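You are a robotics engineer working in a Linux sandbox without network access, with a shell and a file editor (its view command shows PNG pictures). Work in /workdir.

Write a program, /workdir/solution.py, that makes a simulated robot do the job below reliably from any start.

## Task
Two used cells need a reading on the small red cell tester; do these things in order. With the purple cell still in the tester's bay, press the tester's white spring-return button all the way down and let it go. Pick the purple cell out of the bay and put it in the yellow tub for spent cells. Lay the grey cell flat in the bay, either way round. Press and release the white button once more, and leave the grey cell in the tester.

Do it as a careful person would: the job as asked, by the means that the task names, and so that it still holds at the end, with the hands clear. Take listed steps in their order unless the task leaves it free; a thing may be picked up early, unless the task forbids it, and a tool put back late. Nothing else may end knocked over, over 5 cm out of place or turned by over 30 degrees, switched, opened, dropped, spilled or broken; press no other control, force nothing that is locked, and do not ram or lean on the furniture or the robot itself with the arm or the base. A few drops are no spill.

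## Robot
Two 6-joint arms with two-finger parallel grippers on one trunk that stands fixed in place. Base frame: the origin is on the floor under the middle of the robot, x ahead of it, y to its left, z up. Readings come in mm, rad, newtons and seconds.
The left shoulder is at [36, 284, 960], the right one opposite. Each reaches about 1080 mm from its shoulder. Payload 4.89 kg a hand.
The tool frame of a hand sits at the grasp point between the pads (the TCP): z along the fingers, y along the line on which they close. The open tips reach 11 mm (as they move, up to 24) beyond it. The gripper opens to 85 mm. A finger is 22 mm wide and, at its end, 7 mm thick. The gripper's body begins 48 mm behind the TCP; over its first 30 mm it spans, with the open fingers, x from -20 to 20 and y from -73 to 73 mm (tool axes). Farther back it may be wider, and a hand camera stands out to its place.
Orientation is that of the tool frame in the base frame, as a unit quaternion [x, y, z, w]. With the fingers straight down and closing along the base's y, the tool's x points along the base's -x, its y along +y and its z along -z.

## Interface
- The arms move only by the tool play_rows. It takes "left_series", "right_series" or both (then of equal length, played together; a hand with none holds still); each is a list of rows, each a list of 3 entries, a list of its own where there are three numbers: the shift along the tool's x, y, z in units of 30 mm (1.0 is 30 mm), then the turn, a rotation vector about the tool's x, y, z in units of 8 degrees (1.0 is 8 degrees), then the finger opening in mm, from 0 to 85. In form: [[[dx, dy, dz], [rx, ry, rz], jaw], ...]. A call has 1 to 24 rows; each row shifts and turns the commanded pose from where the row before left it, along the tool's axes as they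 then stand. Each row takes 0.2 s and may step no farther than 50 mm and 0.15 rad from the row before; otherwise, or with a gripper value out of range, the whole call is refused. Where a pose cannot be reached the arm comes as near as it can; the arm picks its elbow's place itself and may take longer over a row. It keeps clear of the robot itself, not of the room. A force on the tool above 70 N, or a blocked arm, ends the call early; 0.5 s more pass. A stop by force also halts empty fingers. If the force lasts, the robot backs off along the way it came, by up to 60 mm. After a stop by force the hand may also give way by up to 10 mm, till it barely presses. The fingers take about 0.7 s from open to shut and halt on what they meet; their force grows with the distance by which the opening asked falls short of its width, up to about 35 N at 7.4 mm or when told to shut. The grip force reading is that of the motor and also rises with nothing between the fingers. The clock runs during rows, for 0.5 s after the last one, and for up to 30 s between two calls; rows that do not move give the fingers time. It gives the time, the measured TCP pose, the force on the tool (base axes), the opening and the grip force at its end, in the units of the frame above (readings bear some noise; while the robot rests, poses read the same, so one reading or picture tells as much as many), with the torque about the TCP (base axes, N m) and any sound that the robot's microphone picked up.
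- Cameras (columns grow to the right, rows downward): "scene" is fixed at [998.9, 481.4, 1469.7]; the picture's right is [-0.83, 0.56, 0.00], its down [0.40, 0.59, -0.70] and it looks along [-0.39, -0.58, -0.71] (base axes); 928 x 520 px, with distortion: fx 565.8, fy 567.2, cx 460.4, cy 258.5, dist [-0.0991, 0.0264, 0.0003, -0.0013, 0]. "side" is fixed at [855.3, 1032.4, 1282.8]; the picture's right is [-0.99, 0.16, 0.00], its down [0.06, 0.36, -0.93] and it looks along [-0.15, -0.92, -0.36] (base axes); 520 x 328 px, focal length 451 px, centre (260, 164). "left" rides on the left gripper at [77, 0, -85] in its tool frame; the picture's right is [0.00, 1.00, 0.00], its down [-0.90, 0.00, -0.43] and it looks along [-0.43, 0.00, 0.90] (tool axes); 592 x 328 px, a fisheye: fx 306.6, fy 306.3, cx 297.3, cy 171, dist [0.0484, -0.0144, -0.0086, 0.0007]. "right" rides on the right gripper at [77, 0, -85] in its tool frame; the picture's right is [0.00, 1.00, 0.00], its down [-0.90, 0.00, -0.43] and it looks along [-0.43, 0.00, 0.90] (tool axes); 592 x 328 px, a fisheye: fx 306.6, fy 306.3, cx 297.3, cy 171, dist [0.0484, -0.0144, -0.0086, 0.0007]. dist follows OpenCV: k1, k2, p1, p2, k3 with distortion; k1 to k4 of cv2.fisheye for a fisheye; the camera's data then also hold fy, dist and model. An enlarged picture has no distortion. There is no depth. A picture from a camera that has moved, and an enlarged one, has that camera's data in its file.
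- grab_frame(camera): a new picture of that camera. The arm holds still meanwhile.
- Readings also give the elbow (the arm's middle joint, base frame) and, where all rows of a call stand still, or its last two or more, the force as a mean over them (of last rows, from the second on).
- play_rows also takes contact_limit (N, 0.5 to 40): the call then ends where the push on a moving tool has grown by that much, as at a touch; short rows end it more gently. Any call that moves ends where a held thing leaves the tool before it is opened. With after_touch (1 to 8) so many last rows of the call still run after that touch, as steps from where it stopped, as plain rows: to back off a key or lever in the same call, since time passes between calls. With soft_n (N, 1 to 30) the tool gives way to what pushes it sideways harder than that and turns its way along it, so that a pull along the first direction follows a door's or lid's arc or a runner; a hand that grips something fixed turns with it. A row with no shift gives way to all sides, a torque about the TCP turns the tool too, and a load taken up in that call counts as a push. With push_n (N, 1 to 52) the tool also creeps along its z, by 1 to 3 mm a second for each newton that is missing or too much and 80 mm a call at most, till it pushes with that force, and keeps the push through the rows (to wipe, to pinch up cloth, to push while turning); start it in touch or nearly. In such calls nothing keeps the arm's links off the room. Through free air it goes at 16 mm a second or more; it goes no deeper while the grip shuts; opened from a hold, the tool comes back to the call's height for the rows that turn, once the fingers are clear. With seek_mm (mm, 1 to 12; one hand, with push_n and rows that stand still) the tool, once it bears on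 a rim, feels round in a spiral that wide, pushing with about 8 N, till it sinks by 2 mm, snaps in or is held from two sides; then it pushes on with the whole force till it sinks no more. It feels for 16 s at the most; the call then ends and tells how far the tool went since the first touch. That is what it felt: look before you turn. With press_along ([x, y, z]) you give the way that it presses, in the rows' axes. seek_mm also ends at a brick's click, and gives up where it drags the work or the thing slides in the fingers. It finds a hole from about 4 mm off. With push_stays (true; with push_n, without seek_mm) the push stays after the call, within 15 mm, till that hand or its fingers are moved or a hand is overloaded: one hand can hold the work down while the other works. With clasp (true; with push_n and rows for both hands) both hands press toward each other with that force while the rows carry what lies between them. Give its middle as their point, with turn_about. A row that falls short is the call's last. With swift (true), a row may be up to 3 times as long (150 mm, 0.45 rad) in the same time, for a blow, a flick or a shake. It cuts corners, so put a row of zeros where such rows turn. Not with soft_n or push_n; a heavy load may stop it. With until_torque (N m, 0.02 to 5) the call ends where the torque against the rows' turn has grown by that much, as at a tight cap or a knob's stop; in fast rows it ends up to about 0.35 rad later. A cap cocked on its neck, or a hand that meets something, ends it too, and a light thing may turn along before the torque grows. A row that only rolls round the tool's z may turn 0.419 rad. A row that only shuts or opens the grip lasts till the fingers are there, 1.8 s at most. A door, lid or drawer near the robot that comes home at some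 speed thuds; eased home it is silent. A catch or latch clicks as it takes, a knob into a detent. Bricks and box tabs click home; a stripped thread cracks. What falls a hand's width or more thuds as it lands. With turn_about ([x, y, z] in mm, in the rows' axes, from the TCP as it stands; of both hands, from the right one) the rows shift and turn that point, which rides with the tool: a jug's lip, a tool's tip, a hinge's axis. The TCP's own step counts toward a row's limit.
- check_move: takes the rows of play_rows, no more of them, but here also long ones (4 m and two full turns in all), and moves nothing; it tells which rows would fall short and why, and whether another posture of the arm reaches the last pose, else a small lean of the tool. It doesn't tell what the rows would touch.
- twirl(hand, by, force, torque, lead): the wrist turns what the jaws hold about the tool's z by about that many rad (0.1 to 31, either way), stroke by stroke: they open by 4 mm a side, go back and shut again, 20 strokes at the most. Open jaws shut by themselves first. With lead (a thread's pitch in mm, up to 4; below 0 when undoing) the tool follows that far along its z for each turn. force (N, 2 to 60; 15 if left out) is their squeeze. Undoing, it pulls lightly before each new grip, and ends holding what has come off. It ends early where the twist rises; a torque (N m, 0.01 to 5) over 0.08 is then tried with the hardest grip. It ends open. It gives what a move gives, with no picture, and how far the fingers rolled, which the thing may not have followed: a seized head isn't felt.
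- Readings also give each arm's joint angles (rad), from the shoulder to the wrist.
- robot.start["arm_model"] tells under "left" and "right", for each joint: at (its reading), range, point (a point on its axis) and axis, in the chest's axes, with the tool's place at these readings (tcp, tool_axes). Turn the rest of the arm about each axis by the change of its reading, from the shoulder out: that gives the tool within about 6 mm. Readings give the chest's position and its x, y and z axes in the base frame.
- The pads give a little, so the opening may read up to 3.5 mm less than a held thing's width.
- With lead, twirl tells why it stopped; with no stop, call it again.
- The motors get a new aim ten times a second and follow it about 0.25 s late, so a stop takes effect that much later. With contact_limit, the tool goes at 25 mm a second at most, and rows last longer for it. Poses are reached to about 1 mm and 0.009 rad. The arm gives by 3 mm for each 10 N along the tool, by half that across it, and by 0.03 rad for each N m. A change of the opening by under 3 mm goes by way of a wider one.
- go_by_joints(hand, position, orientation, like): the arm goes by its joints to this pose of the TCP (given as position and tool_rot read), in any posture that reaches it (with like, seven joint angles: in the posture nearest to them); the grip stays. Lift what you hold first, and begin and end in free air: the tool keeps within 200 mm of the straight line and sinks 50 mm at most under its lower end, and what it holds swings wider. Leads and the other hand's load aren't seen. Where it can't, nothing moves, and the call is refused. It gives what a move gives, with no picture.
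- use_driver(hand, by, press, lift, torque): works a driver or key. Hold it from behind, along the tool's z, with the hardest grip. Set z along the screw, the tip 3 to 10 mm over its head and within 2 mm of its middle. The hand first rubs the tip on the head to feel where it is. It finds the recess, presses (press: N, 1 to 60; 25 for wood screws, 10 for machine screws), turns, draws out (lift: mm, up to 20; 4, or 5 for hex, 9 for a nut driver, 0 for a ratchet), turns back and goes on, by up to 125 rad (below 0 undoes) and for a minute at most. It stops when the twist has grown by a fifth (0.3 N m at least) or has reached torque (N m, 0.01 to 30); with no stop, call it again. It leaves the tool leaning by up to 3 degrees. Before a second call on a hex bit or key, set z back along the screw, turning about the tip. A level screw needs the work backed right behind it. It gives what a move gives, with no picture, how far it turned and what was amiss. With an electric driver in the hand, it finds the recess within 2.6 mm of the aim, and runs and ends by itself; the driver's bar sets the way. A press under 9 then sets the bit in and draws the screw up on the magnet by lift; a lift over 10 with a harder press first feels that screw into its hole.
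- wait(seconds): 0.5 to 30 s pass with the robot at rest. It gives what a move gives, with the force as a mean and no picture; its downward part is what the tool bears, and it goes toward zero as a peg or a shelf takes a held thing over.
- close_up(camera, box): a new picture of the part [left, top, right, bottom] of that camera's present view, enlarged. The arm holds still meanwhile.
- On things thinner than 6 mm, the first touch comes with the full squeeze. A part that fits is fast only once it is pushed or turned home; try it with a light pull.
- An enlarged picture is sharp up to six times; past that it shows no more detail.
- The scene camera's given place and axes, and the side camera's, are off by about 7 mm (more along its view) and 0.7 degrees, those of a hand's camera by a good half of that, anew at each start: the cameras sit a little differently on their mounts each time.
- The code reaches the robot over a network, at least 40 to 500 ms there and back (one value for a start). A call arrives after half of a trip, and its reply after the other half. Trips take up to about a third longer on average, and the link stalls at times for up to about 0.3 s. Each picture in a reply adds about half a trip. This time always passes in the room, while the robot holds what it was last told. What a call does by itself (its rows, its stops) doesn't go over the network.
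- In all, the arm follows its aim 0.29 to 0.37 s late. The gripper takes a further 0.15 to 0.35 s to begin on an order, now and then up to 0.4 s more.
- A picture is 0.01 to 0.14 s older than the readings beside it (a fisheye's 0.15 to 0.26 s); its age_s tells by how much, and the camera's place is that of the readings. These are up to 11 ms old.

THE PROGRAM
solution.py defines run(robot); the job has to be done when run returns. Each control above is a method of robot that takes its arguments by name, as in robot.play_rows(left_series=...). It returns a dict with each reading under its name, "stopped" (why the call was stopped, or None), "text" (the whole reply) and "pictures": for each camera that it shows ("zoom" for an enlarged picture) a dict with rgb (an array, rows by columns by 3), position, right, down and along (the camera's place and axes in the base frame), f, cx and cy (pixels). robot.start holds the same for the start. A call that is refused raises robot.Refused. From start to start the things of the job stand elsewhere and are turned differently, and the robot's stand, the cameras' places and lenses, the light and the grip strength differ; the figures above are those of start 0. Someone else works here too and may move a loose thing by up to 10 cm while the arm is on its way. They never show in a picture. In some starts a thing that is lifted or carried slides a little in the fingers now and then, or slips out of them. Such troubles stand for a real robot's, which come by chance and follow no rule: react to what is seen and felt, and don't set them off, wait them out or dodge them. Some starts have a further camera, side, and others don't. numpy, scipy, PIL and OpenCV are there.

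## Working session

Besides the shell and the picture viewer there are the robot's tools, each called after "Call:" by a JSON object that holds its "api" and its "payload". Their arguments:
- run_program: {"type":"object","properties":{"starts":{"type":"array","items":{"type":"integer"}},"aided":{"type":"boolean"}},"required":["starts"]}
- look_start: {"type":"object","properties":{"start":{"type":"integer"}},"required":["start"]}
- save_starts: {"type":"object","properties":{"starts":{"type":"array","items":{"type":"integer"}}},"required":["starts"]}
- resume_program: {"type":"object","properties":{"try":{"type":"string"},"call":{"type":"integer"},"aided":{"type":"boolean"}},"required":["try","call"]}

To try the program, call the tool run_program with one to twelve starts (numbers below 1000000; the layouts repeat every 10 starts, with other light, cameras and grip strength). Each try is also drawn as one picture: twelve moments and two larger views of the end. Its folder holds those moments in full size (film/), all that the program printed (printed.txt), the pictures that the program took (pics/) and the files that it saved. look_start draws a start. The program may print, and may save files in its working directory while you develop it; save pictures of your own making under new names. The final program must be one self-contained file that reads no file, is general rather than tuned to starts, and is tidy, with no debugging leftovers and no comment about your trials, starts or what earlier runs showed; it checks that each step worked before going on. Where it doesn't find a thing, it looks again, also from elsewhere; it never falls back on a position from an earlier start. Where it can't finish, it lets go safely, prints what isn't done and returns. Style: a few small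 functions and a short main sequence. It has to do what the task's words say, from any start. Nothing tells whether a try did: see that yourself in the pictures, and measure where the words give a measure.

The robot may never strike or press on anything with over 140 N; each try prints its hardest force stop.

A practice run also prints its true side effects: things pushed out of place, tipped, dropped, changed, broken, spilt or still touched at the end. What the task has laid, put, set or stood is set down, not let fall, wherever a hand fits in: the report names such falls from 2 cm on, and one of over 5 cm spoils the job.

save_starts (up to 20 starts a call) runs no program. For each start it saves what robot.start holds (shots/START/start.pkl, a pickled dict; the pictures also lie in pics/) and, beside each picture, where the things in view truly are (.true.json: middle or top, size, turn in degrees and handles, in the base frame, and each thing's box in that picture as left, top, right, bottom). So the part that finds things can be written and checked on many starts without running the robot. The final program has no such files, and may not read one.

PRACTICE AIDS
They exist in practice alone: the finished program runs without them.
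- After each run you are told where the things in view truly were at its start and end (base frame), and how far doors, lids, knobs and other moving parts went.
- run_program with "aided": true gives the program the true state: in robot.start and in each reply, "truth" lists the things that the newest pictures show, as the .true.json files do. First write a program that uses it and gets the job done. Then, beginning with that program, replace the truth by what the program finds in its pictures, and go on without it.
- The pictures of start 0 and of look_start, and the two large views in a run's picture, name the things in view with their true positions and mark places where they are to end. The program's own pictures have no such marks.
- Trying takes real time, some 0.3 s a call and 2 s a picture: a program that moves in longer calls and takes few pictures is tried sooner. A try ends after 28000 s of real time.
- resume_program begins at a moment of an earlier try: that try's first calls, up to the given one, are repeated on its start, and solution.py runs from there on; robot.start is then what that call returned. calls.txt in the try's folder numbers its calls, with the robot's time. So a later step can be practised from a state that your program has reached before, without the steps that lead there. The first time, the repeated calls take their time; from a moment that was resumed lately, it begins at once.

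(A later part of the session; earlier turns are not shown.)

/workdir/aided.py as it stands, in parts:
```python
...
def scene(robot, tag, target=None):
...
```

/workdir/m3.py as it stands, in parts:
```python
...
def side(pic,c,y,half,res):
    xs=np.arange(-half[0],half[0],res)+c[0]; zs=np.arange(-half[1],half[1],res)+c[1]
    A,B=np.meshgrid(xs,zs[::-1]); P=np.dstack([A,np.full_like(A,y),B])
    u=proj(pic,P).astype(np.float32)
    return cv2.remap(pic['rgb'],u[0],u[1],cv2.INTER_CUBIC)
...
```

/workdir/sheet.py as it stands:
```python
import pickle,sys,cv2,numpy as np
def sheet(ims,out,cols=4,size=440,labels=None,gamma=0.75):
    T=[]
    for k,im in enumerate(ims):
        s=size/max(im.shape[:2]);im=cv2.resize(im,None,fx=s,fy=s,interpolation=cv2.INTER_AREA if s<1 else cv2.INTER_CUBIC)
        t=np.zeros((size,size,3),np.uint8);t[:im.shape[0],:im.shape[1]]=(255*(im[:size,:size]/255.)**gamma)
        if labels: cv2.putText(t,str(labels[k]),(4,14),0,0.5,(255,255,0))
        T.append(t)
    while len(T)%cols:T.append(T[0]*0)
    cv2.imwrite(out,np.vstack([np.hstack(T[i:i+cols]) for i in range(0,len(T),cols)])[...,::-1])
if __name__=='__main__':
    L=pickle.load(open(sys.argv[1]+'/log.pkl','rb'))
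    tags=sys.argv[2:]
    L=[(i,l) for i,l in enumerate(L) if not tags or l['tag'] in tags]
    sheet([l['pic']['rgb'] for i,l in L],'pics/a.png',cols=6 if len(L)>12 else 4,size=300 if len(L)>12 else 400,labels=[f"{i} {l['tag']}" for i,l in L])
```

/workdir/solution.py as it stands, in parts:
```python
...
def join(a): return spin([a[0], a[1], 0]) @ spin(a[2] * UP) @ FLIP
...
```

```bash
cd /workdir; cut -c1-190 runs/009_start0/printed.txt | head -12; echo; cut -c1-190 runs/010_start3/printed.txt | head -16; python3 - <<'EOF'
import pickle
from sheet import sheet
L=pickle.load(open('runs/009_start0/log.pkl','rb'))+pickle.load(open('runs/010_start3/log.pkl','rb'))
sheet([l['pic']['rgb'] for l in L],'pics/a.png',cols=3,size=500,labels=[l['tag'] for l in L])
EOF
```

```text
 119.6 r           nib [919.5 -50.6 782.5] err [ 0.6 -0.5  0.5] F [-0.9  0.6 -0.9] w 13.9 slack 73  
 122.0 r           nib [920.2 -49.7 773.9] err [ 1.1  0.2 -1.1] F [ 0.8  0.3 -0.4] w 13.9 slack 73  
rel [0, 0, -3] [920.1 -49.5 773. ] F [-0.05 -0.06  2.24] [0.02, -0.03, 0.03] 13.9 None None
      truth [('grey alkaline cell', [919.0, -50.0, 778.0], -180.0, 14, None), ('cell tester', [900.0, -50.0, 763.0], -90.0, 0, None), ('contact leaf', [887.0, -50.0, 770.0], None, None, -0.0
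rel [0, 0, -3] [919.9 -49.4 772.7] F [-1.44 -0.53  7.21] [-0.01, -0.09, -0.04] 13.9 None None
      truth [('grey alkaline cell', [919.0, -50.0, 778.0], -180.0, 15, None), ('cell tester', [900.0, -50.0, 763.0], -90.0, 0, None), ('contact leaf', [887.0, -50.0, 770.0], None, None, -0.0
rel [0, 0, -3] [920.2 -49.2 772.7] F [-3.76 -0.23 10.38] [0.01, -0.11, -0.01] 13.9 None None
      truth [('grey alkaline cell', [919.0, -49.0, 777.0], -180.0, 15, None), ('cell tester', [900.0, -50.0, 763.0], -90.0, 0, None), ('contact leaf', [888.0, -50.0, 770.0], None, None, -0.0
rel [-2, 0, 0] [919.2 -49.7 772.4] F [ 0.    0.14 10.21] [0.0, -0.16, -0.02] 13.9 None None
      truth [('grey alkaline cell', [918.0, -50.0, 777.0], -180.0, 15, None), ('cell tester', [900.0, -50.0, 763.0], -90.0, 0, None), ('contact leaf', [888.0, -50.0, 770.0], None, None, -0.0
rel [-2, 0, 0] [916.9 -49.4 771.6] F [ 0.33 -0.68  9.31] [-0.05, -0.19, -0.03] 13.9 None None
      truth [('grey alkaline cell', [916.0, -49.0, 776.0], 180.0, 16, None), ('contact leaf', [888.0, -50.0, 770.0], None, None, -0.0), ('cell tester', [900.0, -50.0, 763.0], -90.0, 0, None)

 114.0 r           nib [969.4   0.1 782.2] err [ 0.5 -0.1  0.3] F [ 0.2 -0.8 -0.1] w 14.0 slack 47  
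 116.4 r           nib [969.4  -0.  774.7] err [ 0.3 -0.1 -0.3] F [ 0.   0.4 -0.4] w 14.0 slack 47  
rel [0, 0, -3] [969.3   0.1 774. ] F [-0.8  -0.26  3.75] [0.0, -0.11, 0.0] 14.0 None None
      truth [('grey alkaline cell', [968.0, 0.0, 777.0], 0.0, 16, None), ('contact leaf', [937.0, 0.0, 770.0], None, None, -0.0), ('cell tester', [950.0, 0.0, 763.0], -90.0, 0, None)]
rel [0, 0, -3] [969.7   0.2 773.2] F [-0.86 -0.53  7.33] [0.01, -0.03, -0.08] 14.0 None None
      truth [('grey alkaline cell', [968.0, 0.0, 776.0], 0.0, 18, None), ('contact leaf', [937.0, 0.0, 770.0], None, None, -0.0), ('cell tester', [950.0, 0.0, 763.0], -90.0, 0, None)]
rel [0, 0, -3] [969.9   0.3 773.2] F [-3.39 -0.76 11.81] [-0.02, 0.03, 0.0] 14.0 None None
      truth [('grey alkaline cell', [969.0, 0.0, 776.0], 0.0, 18, None), ('contact leaf', [938.0, 0.0, 770.0], None, None, -0.0), ('cell tester', [950.0, 0.0, 763.0], -90.0, 0, None)]
rel [-2, 0, 0] [969.5   0.2 773.2] F [ 2.25  0.54 11.09] [0.0, -0.07, 0.0] 14.0 None None
      truth [('grey alkaline cell', [968.0, 0.0, 776.0], 0.0, 18, None), ('contact leaf', [938.0, 0.0, 770.0], None, None, -0.0), ('cell tester', [950.0, 0.0, 763.0], -90.0, 0, None)]
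rel [-2, 0, 0] [967.3  -0.2 772.7] F [ 1.81  0.38 10.74] [0.02, -0.06, 0.0] 14.0 None None
      truth [('grey alkaline cell', [966.0, 0.0, 776.0], 0.0, 17, None), ('contact leaf', [938.0, 0.0, 770.0], None, None, -0.0), ('cell tester', [950.0, 0.0, 763.0], -90.0, 0, None)]
rel [-2, 0, 0] [965.7  -0.1 772.4] F [ 2.17 -0.44 10.81] [-0.04, -0.07, 0.03] 14.0 None None
      truth [('grey alkaline cell', [965.0, 0.0, 776.0], 0.0, 17, None), ('contact leaf', [937.0, 0.0, 770.0], None, None, -0.0), ('cell tester', [950.0, 0.0, 763.0], -90.0, 0, None)]
rel [-2, 0, 0] [964.3   0.  772.4] F [4.19 0.03 8.98] [0.02, -0.07, 0.05] 14.0 None None
      truth [('grey alkaline cell', [963.0, 0.0, 776.0], 0.0, 16, None), ('contact leaf', [937.0, 0.0, 770.0], None, None, 0.2), ('cell tester', [950.0, 0.0, 763.0], -90.0, 0, None)]
```

View /workdir/pics/a.png

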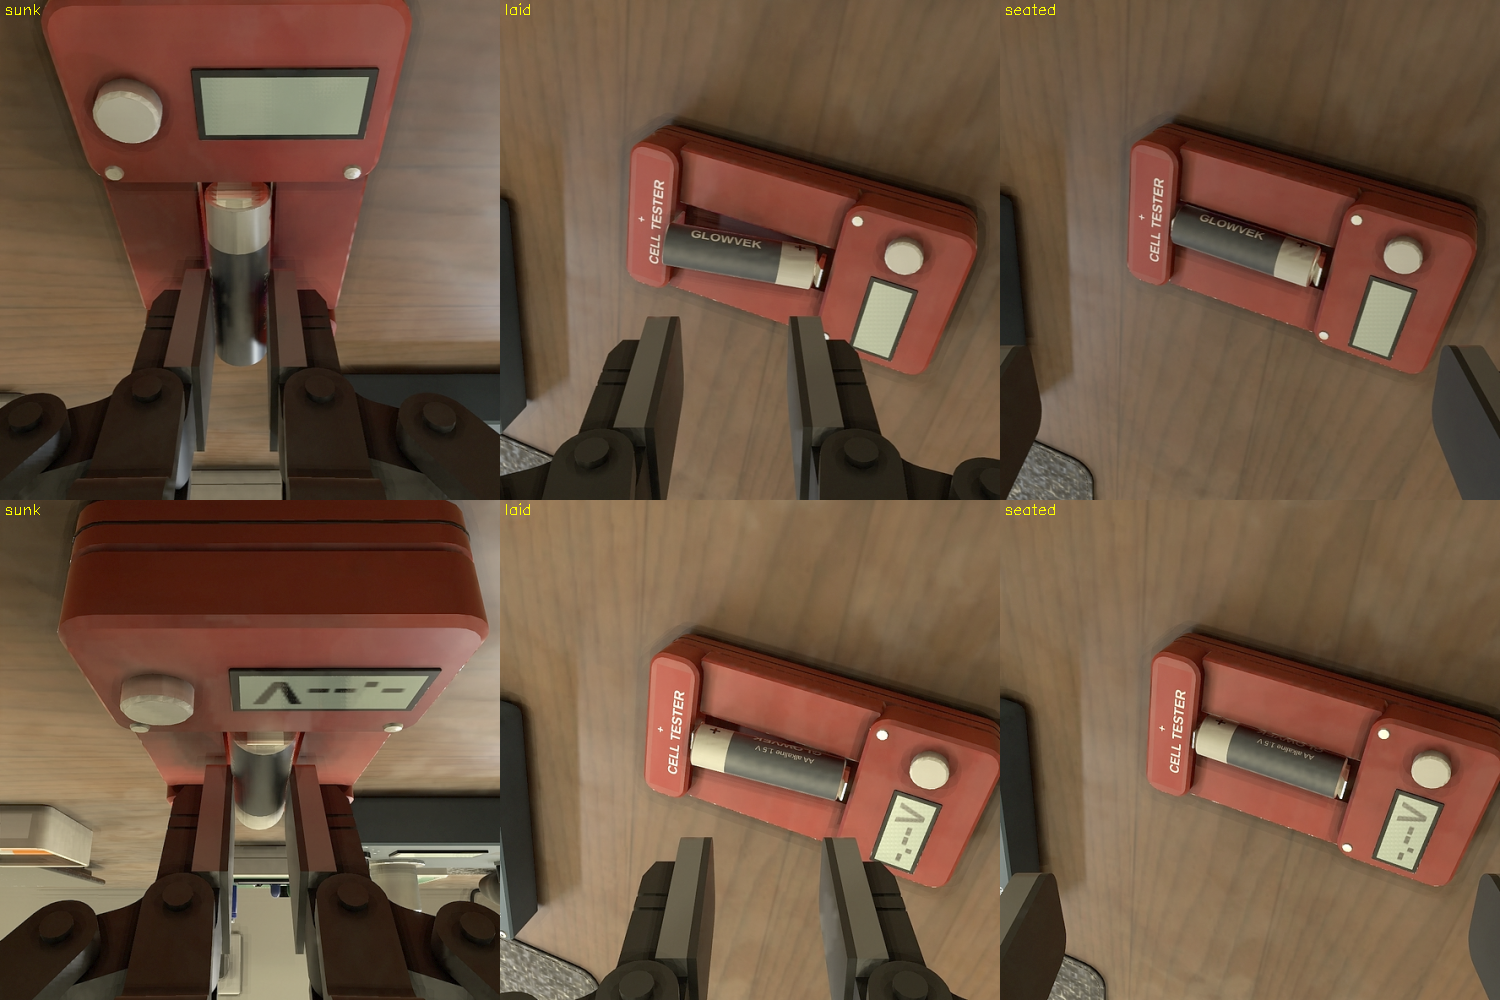

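Call:
{"api": "save_starts", "payload": {"starts": [20,21,22,23,24,25,26,27,28,29,30,31,32,33,34,35,36,37,38,39]}}

```text
shots/20: start.pkl, pics/000_scene.true.json, pics/000_right.true.json, pics/000_left.true.json, pics/000_side.true.json
shots/21: start.pkl, pics/000_scene.true.json, pics/000_right.true.json, pics/000_left.true.json, pics/000_side.true.json
shots/22: start.pkl, pics/000_scene.true.json, pics/000_right.true.json, pics/000_left.true.json, pics/000_side.true.json
shots/23: start.pkl, pics/000_scene.true.json, pics/000_right.true.json, pics/000_left.true.json, pics/000_side.true.json
shots/24: start.pkl, pics/000_scene.true.json, pics/000_right.true.json, pics/000_left.true.json, pics/000_side.true.json
shots/25: start.pkl, pics/000_scene.true.json, pics/000_right.true.json, pics/000_left.true.json, pics/000_side.true.json
shots/26: start.pkl, pics/000_scene.true.json, pics/000_right.true.json, pics/000_left.true.json, pics/000_side.true.json
shots/27: start.pkl, pics/000_scene.true.json, pics/000_right.true.json, pics/000_left.true.json, pics/000_side.true.json
shots/28: start.pkl, pics/000_scene.true.json, pics/000_right.true.json, pics/000_left.true.json, pics/000_side.true.json
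shots/29: start.pkl, pics/000_scene.true.json, pics/000_right.true.json, pics/000_left.true.json, pics/000_side.true.json
shots/30: start.pkl, pics/000_scene.true.json, pics/000_right.true.json, pics/000_left.true.json, pics/000_side.true.json
shots/31: start.pkl, pics/000_scene.true.json, pics/000_right.true.json, pics/000_left.true.json, pics/000_side.true.json
shots/32: start.pkl, pics/000_scene.true.json, pics/000_right.true.json, pics/000_left.true.json, pics/000_side.true.json
shots/33: start.pkl, pics/000_scene.true.json, pics/000_right.true.json, pics/000_left.true.json, pics/000_side.true.json
shots/34: start.pkl, pics/000_scene.true.json, pics/000_right.true.json, pics/000_left.true.json, pics/000_side.true.json
shots/35: start.pkl, pics/000_scene.true.json, pics/000_right.true.json, pics/000_left.true.json, pics/000_side.true.json
shots/36: start.pkl, pics/000_scene.true.json, pics/000_right.true.json, pics/000_left.true.json, pics/000_side.true.json
shots/37: start.pkl, pics/000_scene.true.json, pics/000_right.true.json, pics/000_left.true.json, pics/000_side.true.json
shots/38: start.pkl, pics/000_scene.true.json, pics/000_right.true.json, pics/000_left.true.json, pics/000_side.true.json
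shots/39: start.pkl, pics/000_scene.true.json, pics/000_right.true.json, pics/000_left.true.json, pics/000_side.true.json
```

```bash
cd /workdir; python3 - <<'EOF'
import pickle,json,glob,numpy as np,cv2
s=pickle.load(open('shots/3/start.pkl','rb'))
for k,p in s['pictures'].items(): print(k,{a:(b.shape if hasattr(b,'shape') and b.ndim>1 else b) for a,b in p.items()})
print(sorted(glob.glob('shots/3/pics/*')))
print(open(glob.glob('shots/3/pics/*scene.true.json')[0]).read()[:1500])
L=pickle.load(open('runs/008_start0/log.pkl','rb'))
print({a:(b.shape if hasattr(b,'shape') and b.ndim>1 else b) for a,b in L[2]['pic'].items()})
EOF
```

```text
scene {'position': array([1181.9, -261.6, 1520.8]), 'right': array([0.4859, 0.874 , 0.    ]), 'down': array([ 0.6612, -0.3676, -0.654 ]), 'along': array([-0.5716,  0.3178, -0.7565]), 'f': 537.6, 'cx': 460.4, 'cy': 258.5, 'fy': 538.9, 'dist': array([-0.0991,  0.0264,  0.0003, -0.0013,  0.    ]), 'model': 'radial', 'age_s': 0.07, 'rgb': (520, 928, 3)}
right {'position': array([ 451.7, -186.6, 1122.5]), 'right': array([2.9e-03, 1.0e+00, 8.0e-04]), 'down': array([ 0.9027, -0.003 ,  0.4303]), 'along': array([ 4.303e-01, -4.000e-04, -9.027e-01]), 'f': 306.6, 'cx': 297.3, 'cy': 171.0, 'fy': 306.3, 'dist': array([ 0.0484, -0.0144, -0.0086,  0.0007]), 'model': 'fisheye', 'age_s': 0.233, 'rgb': (328, 592, 3)}
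left {'position': array([ 552.9,  265.7, 1145.9]), 'right': array([2.1e-03, 1.0e+00, 6.0e-04]), 'down': array([ 0.9026, -0.0022,  0.4306]), 'along': array([ 4.306e-01, -4.000e-04, -9.026e-01]), 'f': 306.6, 'cx': 297.3, 'cy': 171.0, 'fy': 306.3, 'dist': array([ 0.0484, -0.0144, -0.0086,  0.0007]), 'model': 'fisheye', 'age_s': 0.215, 'rgb': (328, 592, 3)}
side {'position': array([1349.5,  516.6, 1112.7]), 'right': array([-0.5919,  0.806 ,  0.    ]), 'down': array([ 0.1998,  0.1467, -0.9688]), 'along': array([-0.7809, -0.5734, -0.2479]), 'f': 450.6, 'cx': 260.0, 'cy': 164.0, 'age_s': 0.119, 'rgb': (328, 520, 3)}
['shots/3/pics/000_left.json', 'shots/3/pics/000_left.png', 'shots/3/pics/000_left.true.json', 'shots/3/pics/000_right.json', 'shots/3/pics/000_right.png', 'shots/3/pics/000_right.true.json', 'shots/3/pics/000_scene.json', 'shots/3/pics/000_scene.png', 'shots/3/pics/000_scene.true.json', 'shots/3/pics/000_side.json', 'shots/3/pics/000_side.png', 'shots/3/pics/000_side.true.json']
{"time_s": 0.0, "things": [{"name": "cell tester test button", "centre": [913.0, -17.0, 773.0], "handles": [[913.0, -17.0, 777.0]], "moves": "slides", "axis": [0.0, 0.0, -1.0], "now": -0.0, "shut_open": [0.0, 2.0], "box": [523, 404, 531, 411]}, {"name": "used purple alkaline cell", "centre": [962.0, 0.0, 776.0], "size": [50.0, 14.0, 14.0], "yaw": -90.0, "tilt": 0, "foot_top_z": [768.0, 783.0], "box": [540, 417, 573, 442]}, {"name": "spent cell tub", "top": [805.0, 203.0, 752.0], "size": [68.0, 68.0], "yaw": -103.0}, {"name": "used grey alkaline cell", "centre": [829.0, -83.0, 757.0], "size": [50.0, 14.0, 14.0], "yaw": -21.0, "tilt": 0, "foot_top_z": [750.0, 764.0], "box": [453, 372, 467, 405]}, {"name": "cell tester bay", "top": [962.0, 0.0, 762.0], "size": [16.0, 52.0], "yaw": -90.0}, {"name":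 "spent alkaline cell", "centre": [781.0, 208.0, 759.0], "size": [50.0, 14.0, 14.0], "yaw": -103.0, "tilt": 0, "foot_top_z": [752.0, 766.0], "box": [582, 284, 606, 296]}, {"name": "spent cell tub", "centre": [805.0, 203.0, 775.0], "size": [74.0, 74.0, 50.0], "yaw": -103.0, "tilt": 0, "foot_top_z": [750.0, 800.0], "box": [570, 267, 631, 326]}, {"name": "spent alkaline cell", "centre": [796.0, 205.0, 759.0], "size": [50.0, 14.0, 14.0], "yaw": -103.0, "tilt": 0, "foot_top_z": [752.0, 766.0], "box": [585, 291, 610, 304]}]}
{'position': array([790.9, -34.6, 928.4]), 'right': array([ 0.0061,  0.9953, -0.0968]), 'down': array([0.8201, 0.0504, 0.57  ]), 'along': array([ 0.5722, -0.0829, -0.8159]), 'f': 683.4, 'cx': 292.6, 'cy': 297.2, 'age_s': 0.231, 'rgb': (592, 592, 3)}
```

```bash
cd /workdir; python3 - <<'EOF'
import pickle,json,numpy as np,cv2
T=[]
for i in range(20,40):
    s=pickle.load(open(f'shots/{i}/start.pkl','rb'))
    im=cv2.resize(s['pictures']['scene']['rgb'],(464,260),interpolation=cv2.INTER_AREA).copy()
    cv2.putText(im,f"{i} {'side' if 'side' in s['pictures'] else ''}",(4,14),0,0.5,(255,255,0))
    T.append(im)
cv2.imwrite('pics/a.png',np.vstack([np.hstack(T[i:i+4]) for i in range(0,20,4)])[...,::-1])
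EOF
```

```text
(no output)
```

View /workdir/pics/a.png

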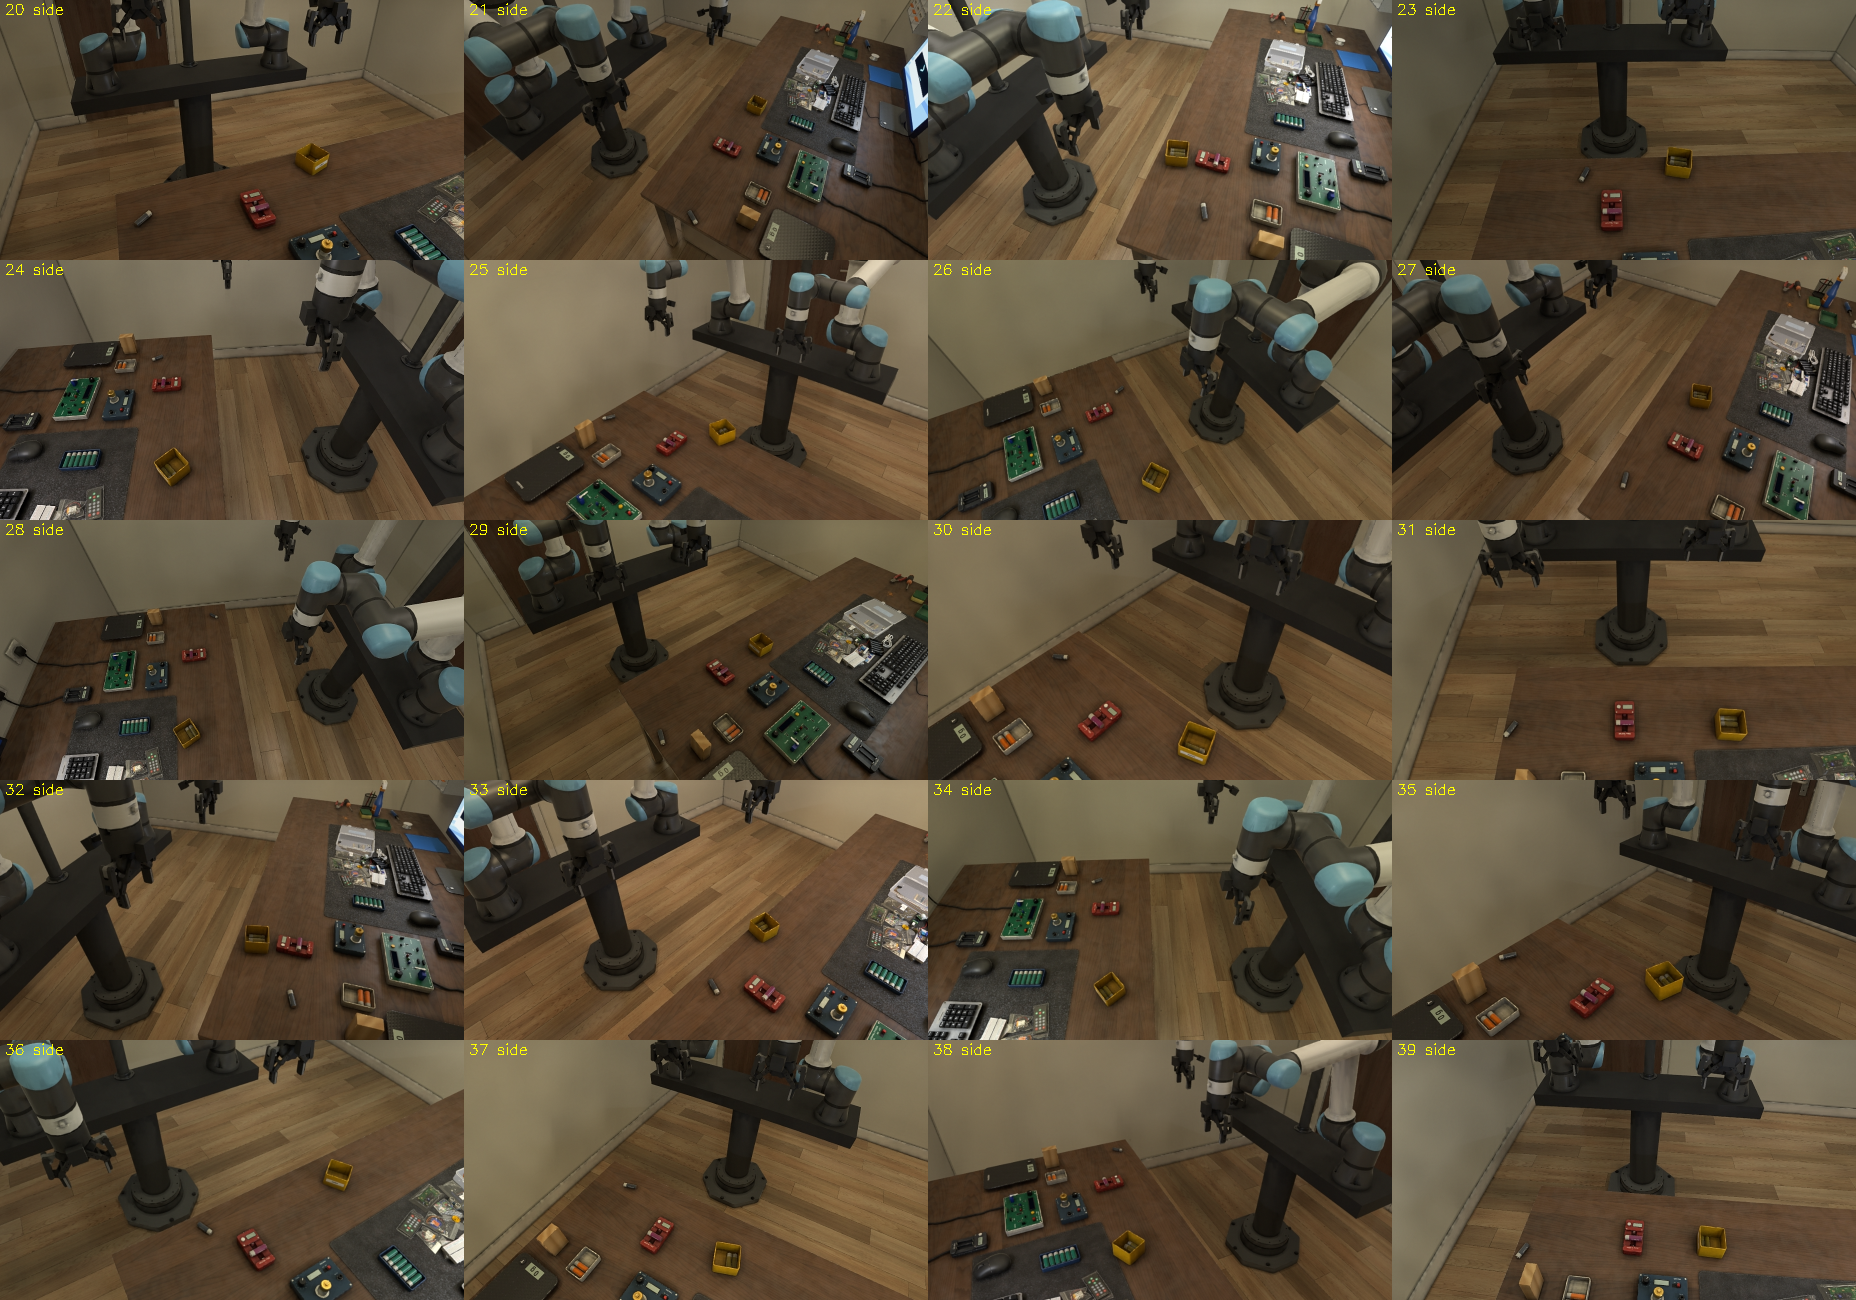

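```bash
cd /workdir; python3 - <<'EOF'
import pickle,numpy as np
for i in range(0,40,3):
    s=pickle.load(open(f'shots/{i}/start.pkl','rb'))
    m=s['arm_model']['right']
    print(i,s['chest position'],s['left_position'],s['right_position'],s['left_tool_rot'], s['pictures']['left']['f'], s['pictures']['left']['cx'])
print(m); print([k for k in s])
EOF
cat reach.py | head -40
```

```text
0 [0.1, 0.1, 960.1] [523.1, 201.1, 1051.0] [595.0, -279.1, 1042.1] [0.0, 1.0, 0.0, 0.0] 306.6 297.3
3 [0.1, -0.1, 960.1] [629.6, 265.9, 1062.4] [528.7, -185.9, 1038.2] [0.0, 1.0, 0.0, 0.0] 306.6 297.3
6 [0.0, -0.0, 959.9] [581.1, 297.5, 1032.9] [628.5, -254.0, 1036.3] [0.0, 1.0, 0.0, 0.0] 306.6 297.3
9 [-0.1, 0.1, 959.9] [497.4, 258.6, 1100.8] [592.3, -198.5, 1030.5] [0.0, 1.0, 0.0, 0.0] 306.6 297.3
12 [0.1, 0.0, 960.0] [543.7, 136.6, 1060.8] [659.5, -441.8, 1022.7] [0.0, 1.0, 0.0, 0.0] 306.6 297.3
15 [-0.1, 0.0, 960.1] [505.1, 243.0, 1069.1] [501.1, -250.4, 1119.4] [0.0, 1.0, 0.0, 0.0] 306.6 297.3
18 [-0.0, -0.1, 960.2] [675.2, 289.4, 1018.4] [529.4, -184.6, 1048.0] [0.0, 1.0, 0.0, 0.0] 306.6 297.3
21 [-0.1, -0.0, 959.9] [661.7, 276.5, 1043.6] [639.8, -345.1, 1074.1] [0.0, 1.0, 0.0, 0.0] 306.6 297.3
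24 [0.1, -0.1, 959.9] [530.2, 297.7, 1113.0] [686.0, -284.2, 1044.1] [0.0, 1.0, 0.0, 0.0] 306.6 297.3
27 [0.0, -0.1, 960.2] [516.0, 219.0, 1088.1] [520.0, -208.9, 1035.3] [0.0, 1.0, 0.0, 0.0] 306.6 297.3
30 [-0.1, 0.1, 960.0] [541.5, 145.3, 1109.6] [619.8, -303.5, 1027.0] [0.0, 1.0, 0.0, 0.0] 306.6 297.3
33 [-0.0, 0.2, 960.2] [647.8, 303.9, 1101.3] [519.5, -210.5, 1048.7] [0.0, 1.0, 0.0, 0.0] 306.6 297.3
36 [-0.1, -0.1, 959.9] [647.0, 295.3, 1092.0] [662.7, -265.0, 1015.7] [0.0, 1.0, 0.0, 0.0] 306.6 297.3
39 [-0.0, -0.0, 960.1] [568.1, 226.0, 1103.3] [561.4, -264.1, 1119.4] [0.0, 1.0, 0.0, 0.0] 306.6 297.3
{'at': [0.04363, 0.0391, 0.0, 1.59122, 1.63014, 1.5708, 0.04381], 'range': [[-2.96706, 2.96706], [-1.65806, 1.95477], [0.0, 0.0], [0.03491, 2.86234], [-1.15192, 4.76475], [-2.96706, 2.96706], [-3.05433, 3.05433]], 'point': [[60.0, -420.0, 0.0], [54.0, -282.1, 0.0], [54.0, -282.1, 0.0], [76.3, -412.3, 424.7], [467.2, -395.2, 401.4], [461.7, -268.3, 401.4], [561.6, -264.0, 301.4]], 'axis': [[0.0, 0.0, 1.0], [-0.0436, 0.999, 0.0], [0.0, 0.0, 0.0], [-0.0436, 0.999, 0.0], [0.0436, -0.999, 0.0], [-0.9991, -0.0436, 0.0001], [-0.0001, 0.0, -1.0]], 'slides': [False, False, False, False, False, False, False], 'tcp': [561.6, -264.0, 159.3], 'tool_axes': [[-1.0, 0.0002, 0.0001], [0.0002, 1.0, 0.0], [-0.0001, 0.0, -1.0]]}
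['stopped', 'text', 'clock', 'left_position', 'left_tool_rot', 'left_contact_force', 'left_wrist_torque', 'left_opening', 'left_gripper_force', 'left_joint angles', 'left_elbow', 'right_position', 'right_tool_rot', 'right_contact_force', 'right_wrist_torque', 'right_opening', 'right_gripper_force', 'right_joint angles', 'right_elbow', 'chest position', 'chest axes', 'pictures', 'arm_model']
import numpy as np
from scipy.spatial.transform import Rotation as Rot
def slack(side,p,R):
    s=1 if side=='right' else -1
    B=np.array([60,-420*s,960.]);z=R[:,2]
    W=p-242*z-B;D=np.hypot(*W[:2]);h=np.arctan2(W[1],W[0])-s*np.arcsin(134/D)
    n=np.array([-np.sin(h),np.cos(h),0]);u=np.cross(z,n);u/=np.linalg.norm(u)
    roll=np.arctan2(R[:,1]@u,-R[:,0]@u)
    return 817-np.linalg.norm(W-100*u-134*s*n),np.degrees(roll)
def pose(yaw,lean,bank=0):
    return (Rot.from_euler('ZXY',[yaw,bank,180-lean],degrees=True)).as_matrix()
if __name__=='__main__':
  print('purple, left')
  for T in[(912,-50),(962,0),(962,50),(912,50)]:
    for bank in(0,5,10,15,20):
        out=[]
        for lean in(0,10,20,25,30,35,40):
            R=pose(-90,lean,bank)
            c=np.array([*T,773.]);p=c-R@[11*np.sign(lean),0,24.2]
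            out.append(round(min(slack('left',p,R)[0],slack('left',p+[0,0,25],R)[0])))
        print(T,bank,out,R[:,2].round(2))
  print('grey')
  for side in('right','left'):
   for T in[(912,-50),(962,0),(962,50),(912,50)]:
     out=[]
     for lean in(0,10,15,20,25,30,35,40):
        R=pose(0,lean);c=np.array([T[0]-4,T[1],769.]);p=c-R@[11*np.sign(lean),0,24.2]
        out.append(round(min(slack(side,p,R)[0],slack(side,p+[0,0,25],R)[0])))
     print(side,T,out,slack(side,p,pose(180,-25)))
```

```bash
mkdir -p /workdir/src; cd /workdir/src; cat > a_geo.py <<'EOF'
"""Take a reading of the purple cell, bin it, load the grey cell into the tester and take its reading.

Lengths are in mm. The pose of a thing is [x, y, z, yaw, pitch] in the base frame.
"""
import itertools

import cv2
import numpy as np
from scipy.spatial.transform import Rotation

TESTER, TUB, PURPLE, GREY = 'tester', 'tub', 'purple cell', 'grey cell'
UP = np.array([0., 0., 1.])
BENCH_HEIGHT = 750.             # first guess only; it is measured on the tester
CARRY_HEIGHT = 70.              # of the fingertips over the bench
CELL_RADIUS = 7.1
BUTTON = np.array([-49., -17., 27.])    # in the tester's frame: x along the bay, away from the spring leaf
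SEAT = np.array([0., 0., 19.])          # the middle of a cell that lies flat in the bay
CAMERA = np.array([77., 0., -84.5])     # in the tool frame
CAMERA_AXES = np.array([[0., 1., 0.], [-0.9028, 0., -0.4301], [-0.4301, 0., 0.9028]]).T


class Setback(Exception):
    """A step did not work out and has to be tried afresh."""


def heading(yaw):
    return np.array([np.cos(yaw), np.sin(yaw), 0.])


def wrap(angle):
    return (angle + np.pi) % (2 * np.pi) - np.pi


def axes(poses):
    """The rotation matrix of each pose."""
    angles = np.asarray(poses)[..., 3:5] * [1, -1]
    return Rotation.from_euler('ZY', angles).as_matrix()


def point_on(pose, local):
    return pose[:3] + axes(pose) @ local


def attitude(yaw, lean=0., bank=0.):
    """Fingers down and closing across yaw, their tips leaning towards yaw and banked to its left."""
    return Rotation.from_euler('ZXY', [yaw, bank, np.pi - lean]).as_matrix()


def to_swing_twist(R):
    axis = np.cross(-UP, R[:, 2])
    sine = np.linalg.norm(axis)
    swing = axis * np.arctan2(sine, -R[2, 2]) / max(sine, 1e-9)
    y = Rotation.from_rotvec(-swing).apply(R[:, 1])
    return np.array([swing[0], swing[1], np.arctan2(-y[0], y[1])])


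def from_swing_twist(angles):
    return Rotation.from_rotvec([angles[0], angles[1], 0.]).as_matrix() @ attitude(angles[2])


def nib(R):
    """From the TCP to the middle of the fingertips' lowest edge."""
    return R @ [11 * np.clip(-R[2, 0] / 0.05, -1, 1), 0., 24.2]


EOF
cat > b_vis.py <<'EOF'
class Picture:
    def __init__(self, data, position=None, frame=None):
        self.data = data
        self.position = np.array(data['position']) if position is None else position
        self.frame = np.array([data['right'], data['down'], data['along']]).T if frame is None else frame


def locate(name, pictures, guess, spread):
    raise NotImplementedError


EOF
cat > c_job.py <<'EOF'
class Hand:
    """One arm with its gripper and camera. Targets are given for the nib, the fingertips' lowest edge."""

    def __init__(self, robot, side):
        self.robot, self.side = robot, side
        self.sign = 1 if side == 'right' else -1
        self.base = np.array(robot.start['chest position']) + robot.start['arm_model'][side]['point'][0]
        self.jaw = 85.
        self.holding = False
        self.mount_error = None
        self.note(robot.start)
        self.home = self.nib

    def note(self, reply):
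        self.R = Rotation.from_quat(reply[f'{self.side}_tool_rot']).as_matrix()
        self.tcp = np.array(reply[f'{self.side}_position'])
        self.nib = self.tcp + nib(self.R)
        self.opening = reply[f'{self.side}_opening']
        self.force = np.array(reply.get(f'{self.side}_mean force', reply[f'{self.side}_contact_force']))
        self.stopped, self.heard = reply['stopped'], str(reply.get('heard'))

    def slack(self, point, R):
        """How much farther the arm could stretch with the nib at this point."""
        wrist = point - nib(R) - 242 * R[:, 2] - self.base
        aside = np.arcsin(134 / max(np.hypot(*wrist[:2]), 134))
        normal = heading(np.arctan2(wrist[1], wrist[0]) + np.pi / 2 - self.sign * aside)
        link = np.cross(R[:, 2], normal)
        return 817 - np.linalg.norm(wrist - 100 * link / np.linalg.norm(link) - 134 * self.sign * normal)

    def reaches(self, point, R):
        return abs(to_swing_twist(R)[2]) < 2.45 and min(self.slack(point + h * UP, R) for h in (0, 35)) > 12

    def bearing(self, point):
        return np.arctan2(point[1] - self.base[1], point[0] - self.base[0])

    def play(self, steps, **options):
        """Run (shift, turn) steps in tool axes, then let the arm settle."""
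        rows = [[(shift / 30).tolist(), (np.degrees(turn) / 8).tolist(), self.jaw] for shift, turn in steps]
        rows += [[[0, 0, 0], [0, 0, 0], self.jaw]] * 3
        for first in range(0, len(rows), 24):
            self.note(self.robot.play_rows(**{f'{self.side}_series': rows[first:first + 24]}, **options))
            if self.holding and self.opening < 10:
                self.holding = False
                raise Setback('the cell slipped out of the fingers')
            if self.stopped and not options:
                raise Setback(self.stopped)
            if self.stopped:
                break

    def move(self, point, R=None, step=30., **options):
        start, end = to_swing_twist(self.R), to_swing_twist(self.R if R is None else R)
        way = point - nib(from_swing_twist(end)) - self.tcp
        count = int(max(np.linalg.norm(way) / step, np.linalg.norm(end - start) / min(0.12, step / 50))) + 1
        turns = [from_swing_twist(angles) for angles in np.linspace(start, end, count + 1)]
        self.play([(A.T @ way / count, Rotation.from_matrix(A.T @ B).as_rotvec())
                   for A, B in zip(turns, turns[1:])], **options)

    def nudge(self, way):
        """Shift the arm's aim, keeping whatever load it is under."""
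        self.play([(self.R.T @ way / 4, np.zeros(3))] * 4)

    def feel(self, point, force, step=1.5):
        """Go slowly towards a point until something pushes back."""
        self.move(point, step=step, contact_limit=force)

    def grip(self, jaw):
        self.jaw, self.holding = jaw, False
        self.play([])

    def over(self, point, height, R=None, step=30.):
        """Go over a point at this height, or as near to that as the arm reaches."""
        R = self.R if R is None else R
        point = np.array([point[0], point[1], height])
        while self.slack(point, R) < 8:
            point = point - 3 * heading(self.bearing(point))
        self.move(point, R, step)

    def picture(self):
        data = self.robot.grab_frame(camera=self.side)['pictures'][self.side]
        mount = CAMERA if self.mount_error is None else CAMERA + self.mount_error
        return Picture(data, self.tcp + self.R @ mount, self.R @ CAMERA_AXES)

    def view(self, target, floor, twist, tilt, distance=200.):
        """Aim the camera at a point, leaning out or standing off farther where the reach or the floor demand it."""
        across = heading(self.bearing(target) - np.pi / 2)
        options = itertools.product(range(0, 300, 10), range(0, 43 - tilt, 3))
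        for farther, steeper in sorted(options, key=lambda option: option[0] + 3 * option[1]):
            R = from_swing_twist(np.radians([*((tilt + steeper) * across[:2]), twist]))
            point = target[:3] + nib(R) - R @ (CAMERA + (distance + farther) * CAMERA_AXES[:, 2])
            if point[2] > floor and self.slack(point, R) > 15:
                self.move(point, R)
                return self.picture()
        raise Setback('a place to look from is out of reach')


class Job:
    def __init__(self, robot):
        self.robot = robot
        self.hands = [Hand(robot, 'left'), Hand(robot, 'right')]
        self.hand = self.hands[0]
        self.bench = BENCH_HEIGHT
        self.places = {}

    # Finding things

    def view(self, pose, twist, tilt, distance=200.):
        if not self.hand.holding:
            self.hand.jaw = 85.
        target = np.array([pose[0], pose[1], self.bench + 20])
        return self.hand.view(target, self.bench + CARRY_HEIGHT, twist * self.hand.sign, tilt, distance)

    def overviews(self):
        yield Picture(self.robot.grab_frame(camera='scene')['pictures']['scene'])
        for x, y, twist in ((880, 250, 0), (880, -50, 0), (950, 100, 90), (850, 350, -90)):
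            yield self.view([x, -y * self.hand.sign], twist, 0, 360.)

    def sightings(self, name):
        """Rough poses of a thing: where it was last, then what views of the whole bench suggest."""
        if name in self.places:
            yield self.places.pop(name)
        for picture in self.overviews():
            middle = np.array([880., 0., self.bench + (CELL_RADIUS if name in (PURPLE, GREY) else 0), 0., 0.])
            pose = locate(name, [picture], middle, [220, 520, 0, np.pi, 0])
            if pose is not None:
                yield pose

    def find(self, name):
        """The exact pose of a thing, from close views on different sides."""
        for pose in self.sightings(name):
            first = self.view(pose, 110, 15)
            self.places[name] = pose = locate(name, [first], pose, [130, 130, 0, np.pi, 0])
            if pose is not None and name == TESTER and self.hand.mount_error is None:
                pose = self.calibrate(pose, first)
            elif pose is not None:
                free = [10, 10, 25, 0.3, 0.4] if name in (PURPLE, GREY) else [5, 5, 0, 0.1, 0]
                pose = locate(name, [first, self.view(pose, 0, 5)], pose, free)
            if pose is not None:
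                self.places[name] = pose
                return pose
            del self.places[name]
        raise Setback(f'the {name} is nowhere to be seen')

    def calibrate(self, tester, first):
        """Find the camera's mounting error and the bench's height: all views must show the tester at one place."""
        pictures = [first, self.view(tester, 0, 5), self.view(tester, -110, 30)]
        poses = [locate(TESTER, [picture], tester, [25, 25, 25, 0.1, 0]) for picture in pictures]
        if any(pose is None for pose in poses):
            return None
        system = np.vstack([np.c_[np.eye(3), -picture.frame @ CAMERA_AXES.T] for picture in pictures])
        seen = np.concatenate([pose[:3] for pose in poses])
        solution = np.linalg.lstsq(system, seen, rcond=None)[0]
        if np.abs(system @ solution - seen).max() > 2:
            return None
        self.bench, self.hand.mount_error = solution[2], solution[3:]
        return np.r_[solution[:3], poses[1][3:]]

    def confirm(self, name):
        """Make sure, from right above it, that a thing is still where it was found."""
        if locate(name, [self.hand.picture()], self.places[name], [2.5, 2.5, 1.5, 0.05, 0]) is None:
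            raise Setback(f'the {name} is no longer where it was')

    # Moving

    def rise(self, step=10.):
        if self.hand.nib[2] < self.bench + CARRY_HEIGHT - 5:
            self.hand.over(self.hand.nib, self.bench + CARRY_HEIGHT, step=step)

    def hover(self, point, R, gap):
        self.hand.over(point, self.bench + CARRY_HEIGHT, R)
        self.hand.move(point + gap * UP, R, step=10.)

    def park(self):
        self.rise()
        self.hand.jaw = 85.
        self.hand.move(self.hand.home, attitude(0.))

    def take_hand(self, *names):
        """Bring out the hand that reaches these things best, with its camera calibrated."""
        for name in names:
            self.places[name] = next(self.sightings(name), None)
            if self.places[name] is None:
                del self.places[name]
                raise Setback(f'the {name} is nowhere to be seen')
        best = max(self.hands, key=lambda hand: min(hand.slack(self.places[name][:3], attitude(0.)) for name in names))
        if best is not self.hand:
            self.park()
            self.hand = best
        if self.hand.mount_error is None:
            self.find(TESTER)

    def first_reachable(self, point, yaws, leans, banks=(0,)):
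        """The most upright (yaw, lean, bank) of these that reaches the point. Leans and banks are in degrees."""
        def awkwardness(angles):
            return abs(angles[1]) + 2.5 * abs(angles[2]) + 0.01 * abs(angles[0])
        options = itertools.product(wrap(np.array(yaws)), np.radians(leans), np.radians(banks))
        for angles in sorted(options, key=awkwardness):
            if self.hand.reaches(point, attitude(*angles)):
                return angles
        raise Setback('the place is out of reach')

    # The steps of the job

    def press_button(self):
        hand = self.hand
        tester = self.find(TESTER)
        button = point_on(tester, BUTTON)
        R = attitude(*self.first_reachable(button, [tester[3], hand.bearing(button)], range(10, 46, 5)))
        hand.jaw = 0.
        self.hover(button, R, 35)
        self.confirm(TESTER)
        hand.move(button + 5 * UP, R, step=10.)
        hand.feel(button - 9 * UP, 6, step=1.2)
        clicked = 'click' in hand.heard
        self.rise()
        if not clicked:
            raise Setback('the button did not click')

    def pick(self, name, cell, least_lean=10):
        """Grip a cell across its middle and lift it. Gives the lean of the grip."""
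        hand = self.hand
        yaw, lean, bank = self.first_reachable(cell[:3], [cell[3], cell[3] + np.pi], range(least_lean, 46, 5), range(-30, 31, 5))
        R, down = attitude(yaw, lean, bank), attitude(yaw, 0., bank)[:, 2]
        point = cell[:3] + 4.2 * down
        hand.jaw = 26.
        self.hover(point - 20 * down, R, 15)
        self.confirm(name)
        hand.move(point - 16 * down, R, step=10.)
        hand.feel(point, 3, step=2.)
        if hand.nib[2] > cell[2] - 1:
            raise Setback(f'the fingers did not get round the {name}')
        hand.grip(0.)
        if not 11 < hand.opening < 17:
            hand.grip(26.)
            raise Setback(f'the fingers missed the {name}')
        hand.holding = True
        self.source = point, R
        self.lean = lean
        self.rise()

    def drop_in_tub(self, tub):
        hand = self.hand
        point = point_on(tub, [0, 0, 14])
        leans = range(int(np.degrees(self.lean)) // 2, 36, 5)
        R = attitude(*self.first_reachable(point, tub[3] + np.arange(4) * np.pi / 2, leans, range(-10, 11, 5)))
        self.hover(point, R, CARRY_HEIGHT - 14)
        self.confirm(TUB)
        hand.feel(point, 2, step=3.)
        if hand.nib[2] > point[2] + 14:
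            raise Setback('the cell did not get into the tub')
        hand.grip(22.)
        self.rise()

    def bin_purple(self):
        if not self.hand.holding:
            self.take_hand(TESTER, TUB)
            self.places.setdefault(PURPLE, np.r_[point_on(self.places[TESTER], SEAT + 4 * UP), 0., 0.])
            self.pick(PURPLE, self.find(PURPLE))
        self.drop_in_tub(self.find(TUB))
        picture = self.view(self.places[TUB], 110, 10)
        locate(PURPLE, [picture], self.places[TUB], [0] * 5)

    def slide_home(self, along):
        """Bear down on the tilted cell, which pins the tester, and draw it against the leaf till its raised end drops in."""
        hand = self.hand
        for _ in range(8):
            if hand.force[2] > 9:
                break
            hand.nudge(-2.5 * UP)
        for _ in range(12):
            against_leaf = hand.force @ along > 0.5 * hand.force[2]
            hand.nudge(-2 * along - np.clip((10 - hand.force[2]) / 2, 0, 1.5) * UP)
            if against_leaf:
                break

    def load_grey(self):
        hand = self.hand
        if not hand.holding:
            self.take_hand(TESTER, GREY)
            hand = self.hand
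            tester = self.places[TESTER]
            bay_lean = self.first_reachable(point_on(tester, SEAT + [8, 0, 0]), [tester[3]], range(10, 46, 2))[1]
            self.pick(GREY, self.find(GREY), max(10, round(np.degrees(bay_lean)) - 14))
        else:
            self.find(TESTER)
        tester = self.places[TESTER]
        along = heading(tester[3])
        point = point_on(tester, SEAT + [8, 0, 4])
        least = min(round(np.degrees(self.lean)) + 14, 45)
        R = attitude(*self.first_reachable(point, [tester[3]], range(least, 46, 2), (0, -5, 5)))
        self.hover(point, R, 35)
        self.confirm(TESTER)
        hand.move(point + 10 * UP, R, step=10.)
        hand.feel(point - 4 * UP, 3)
        self.slide_home(along)
        hand.grip(24.)
        hand.move(hand.nib + 28 * UP, R, step=10.)
        hand.grip(0.)
        hand.feel(point_on(tester, SEAT + [5, 0, 0]), 10)
        self.rise()
        self.places[GREY] = np.r_[point_on(tester, SEAT), tester[3:]]
        self.find(GREY)

    def first_press(self):
        self.take_hand(TESTER, TUB)
        self.press_button()


def run(robot):
    job = Job(robot)
    for step in (job.first_press, job.bin_purple, job.load_grey, job.press_button):
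        for _ in range(5):
            try:
                step()
                break
            except Setback as setback:
                print(f'{step.__name__}: {setback}')
                job.rise()
        else:
            print('not done')
            break
    job.park()
EOF
cat > harness.py <<'EOF'


# ======================= development harness =======================
import pickle, sys, inspect
np.set_printoptions(suppress=True, linewidth=200)
LOG, TRUTH = [], {}
NAMES = {'cell tester bay': TESTER, 'used purple alkaline cell': PURPLE, 'used grey alkaline cell': GREY, 'spent cell tub': TUB}
def true_poses(things):
    out = {}
    for t in things or []:
        n = NAMES.get(t['name'])
        if n in (TESTER, TUB) and 'top' in t:
            out[n] = np.array([*t['top'][:2], t['top'][2] - (12 if n == TESTER else 2), wrap(np.radians(t['yaw'] + (90 if n == TESTER else 0))), 0.])
        elif n in (PURPLE, GREY):
            out[n] = np.array([*t['centre'], np.radians(t['yaw']), np.radians(t['tilt'])])
    return out
def fmt(p): return 'None' if p is None else '[%.1f %.1f %.1f %.0f %.0f]' % (*p[:3], *np.degrees(p[3:]))
def callers(): return '<'.join(f.function for f in inspect.stack(0)[2:9] if f.function not in ('run', '_run', '<module>', 'play', 'move', 'dev_play', 'picture', 'grab_frame', 'view', '<listcomp>', 'main', 'attempt'))
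class Spy:
    def __init__(self, robot): self._r = robot; self.start = robot.start; self.Refused = robot.Refused
    def __getattr__(self, k): return getattr(self._r, k)
    def grab_frame(self, camera):
        r = self._r.grab_frame(camera=camera)
        d = r['pictures'][camera]; d['truth'] = true_poses(r.get('truth')); d['tag'] = callers(); d['n'] = len(LOG); d['camera'] = camera
        d['hands'] = {h.side: dict(tcp=h.tcp, R=h.R, opening=h.opening, holding=h.holding, mount=h.mount_error) for h in HANDS}
        LOG.append(d)
        for n, p in d['truth'].items():
            if n in TRUTH and (np.abs(TRUTH[n][:3] - p[:3]).max() > 1.5 or abs(TRUTH[n][4] - p[4]) > 0.03): print('      truth:', n, fmt(p), 'pic', d['n'])
            TRUTH[n] = p
        return r
HANDS = []
_init, _play, _run = Hand.__init__, Hand.play, run
def dev_init(self, *a): _init(self, *a); HANDS.append(self)
def dev_play(self, steps, **o):
    try: _play(self, steps, **o)
    finally: print(f"{self.clock:6.1f} {self.side[0]} {callers():34s}", self.nib.round(1), 'F', self.force.round(1), 'w', self.opening, (self.stopped or '')[:150 if not o else 18], self.heard.replace('None', ''))
_note = Hand.note
def dev_note(self, r): _note(self, r); self.clock = r['clock']
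Hand.__init__, Hand.play, Hand.note = dev_init, dev_play, dev_note
_locate = locate
CALLS = []
def locate(name, pictures, guess, spread, *a, **k):
    t = pictures[-1].data['truth'].get(name)
    if USE_TRUTH:
        pose = t
        if t is not None and np.any(np.abs(t[:2] - guess[:2]) > np.array(spread[:2]) + 1): pose = None
    else:
        pose = _locate(name, pictures, guess, spread, *a, **k)
    CALLS.append(dict(name=name, pics=[p.data['n'] for p in pictures], cams=[(p.position, p.frame) for p in pictures], guess=guess, spread=spread, pose=pose, truth=t, tag=callers()))
    print(f"    locate {name} {[p.data['n'] for p in pictures]} {callers()}", fmt(pose), 'truth', fmt(t), getattr(_locate, 'note', ''))
    return pose
def run(robot):
    try: _run(Spy(robot))
    finally:
        pickle.dump(dict(pics=LOG, calls=CALLS), open('log.pkl', 'wb'))
        sys.stdout.flush()
        print('\n' * 3 + '.' * 10)
EOF
cat > build.sh <<'EOF'
#!/bin/bash
# usage: build.sh final | dev | truth
cd /workdir/src
cat a_geo.py b_vis.py c_job.py > ../solution.py
if [ "$1" != final ]; then cat harness.py >> ../solution.py; [ "$1" = truth ] && echo "USE_TRUTH = True" >> ../solution.py || echo "USE_TRUTH = False" >> ../solution.py; fi
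python3 -c "import ast;ast.parse(open('../solution.py').read())"
EOF
chmod +x build.sh; ./build.sh truth
```

```text
(no output)
```

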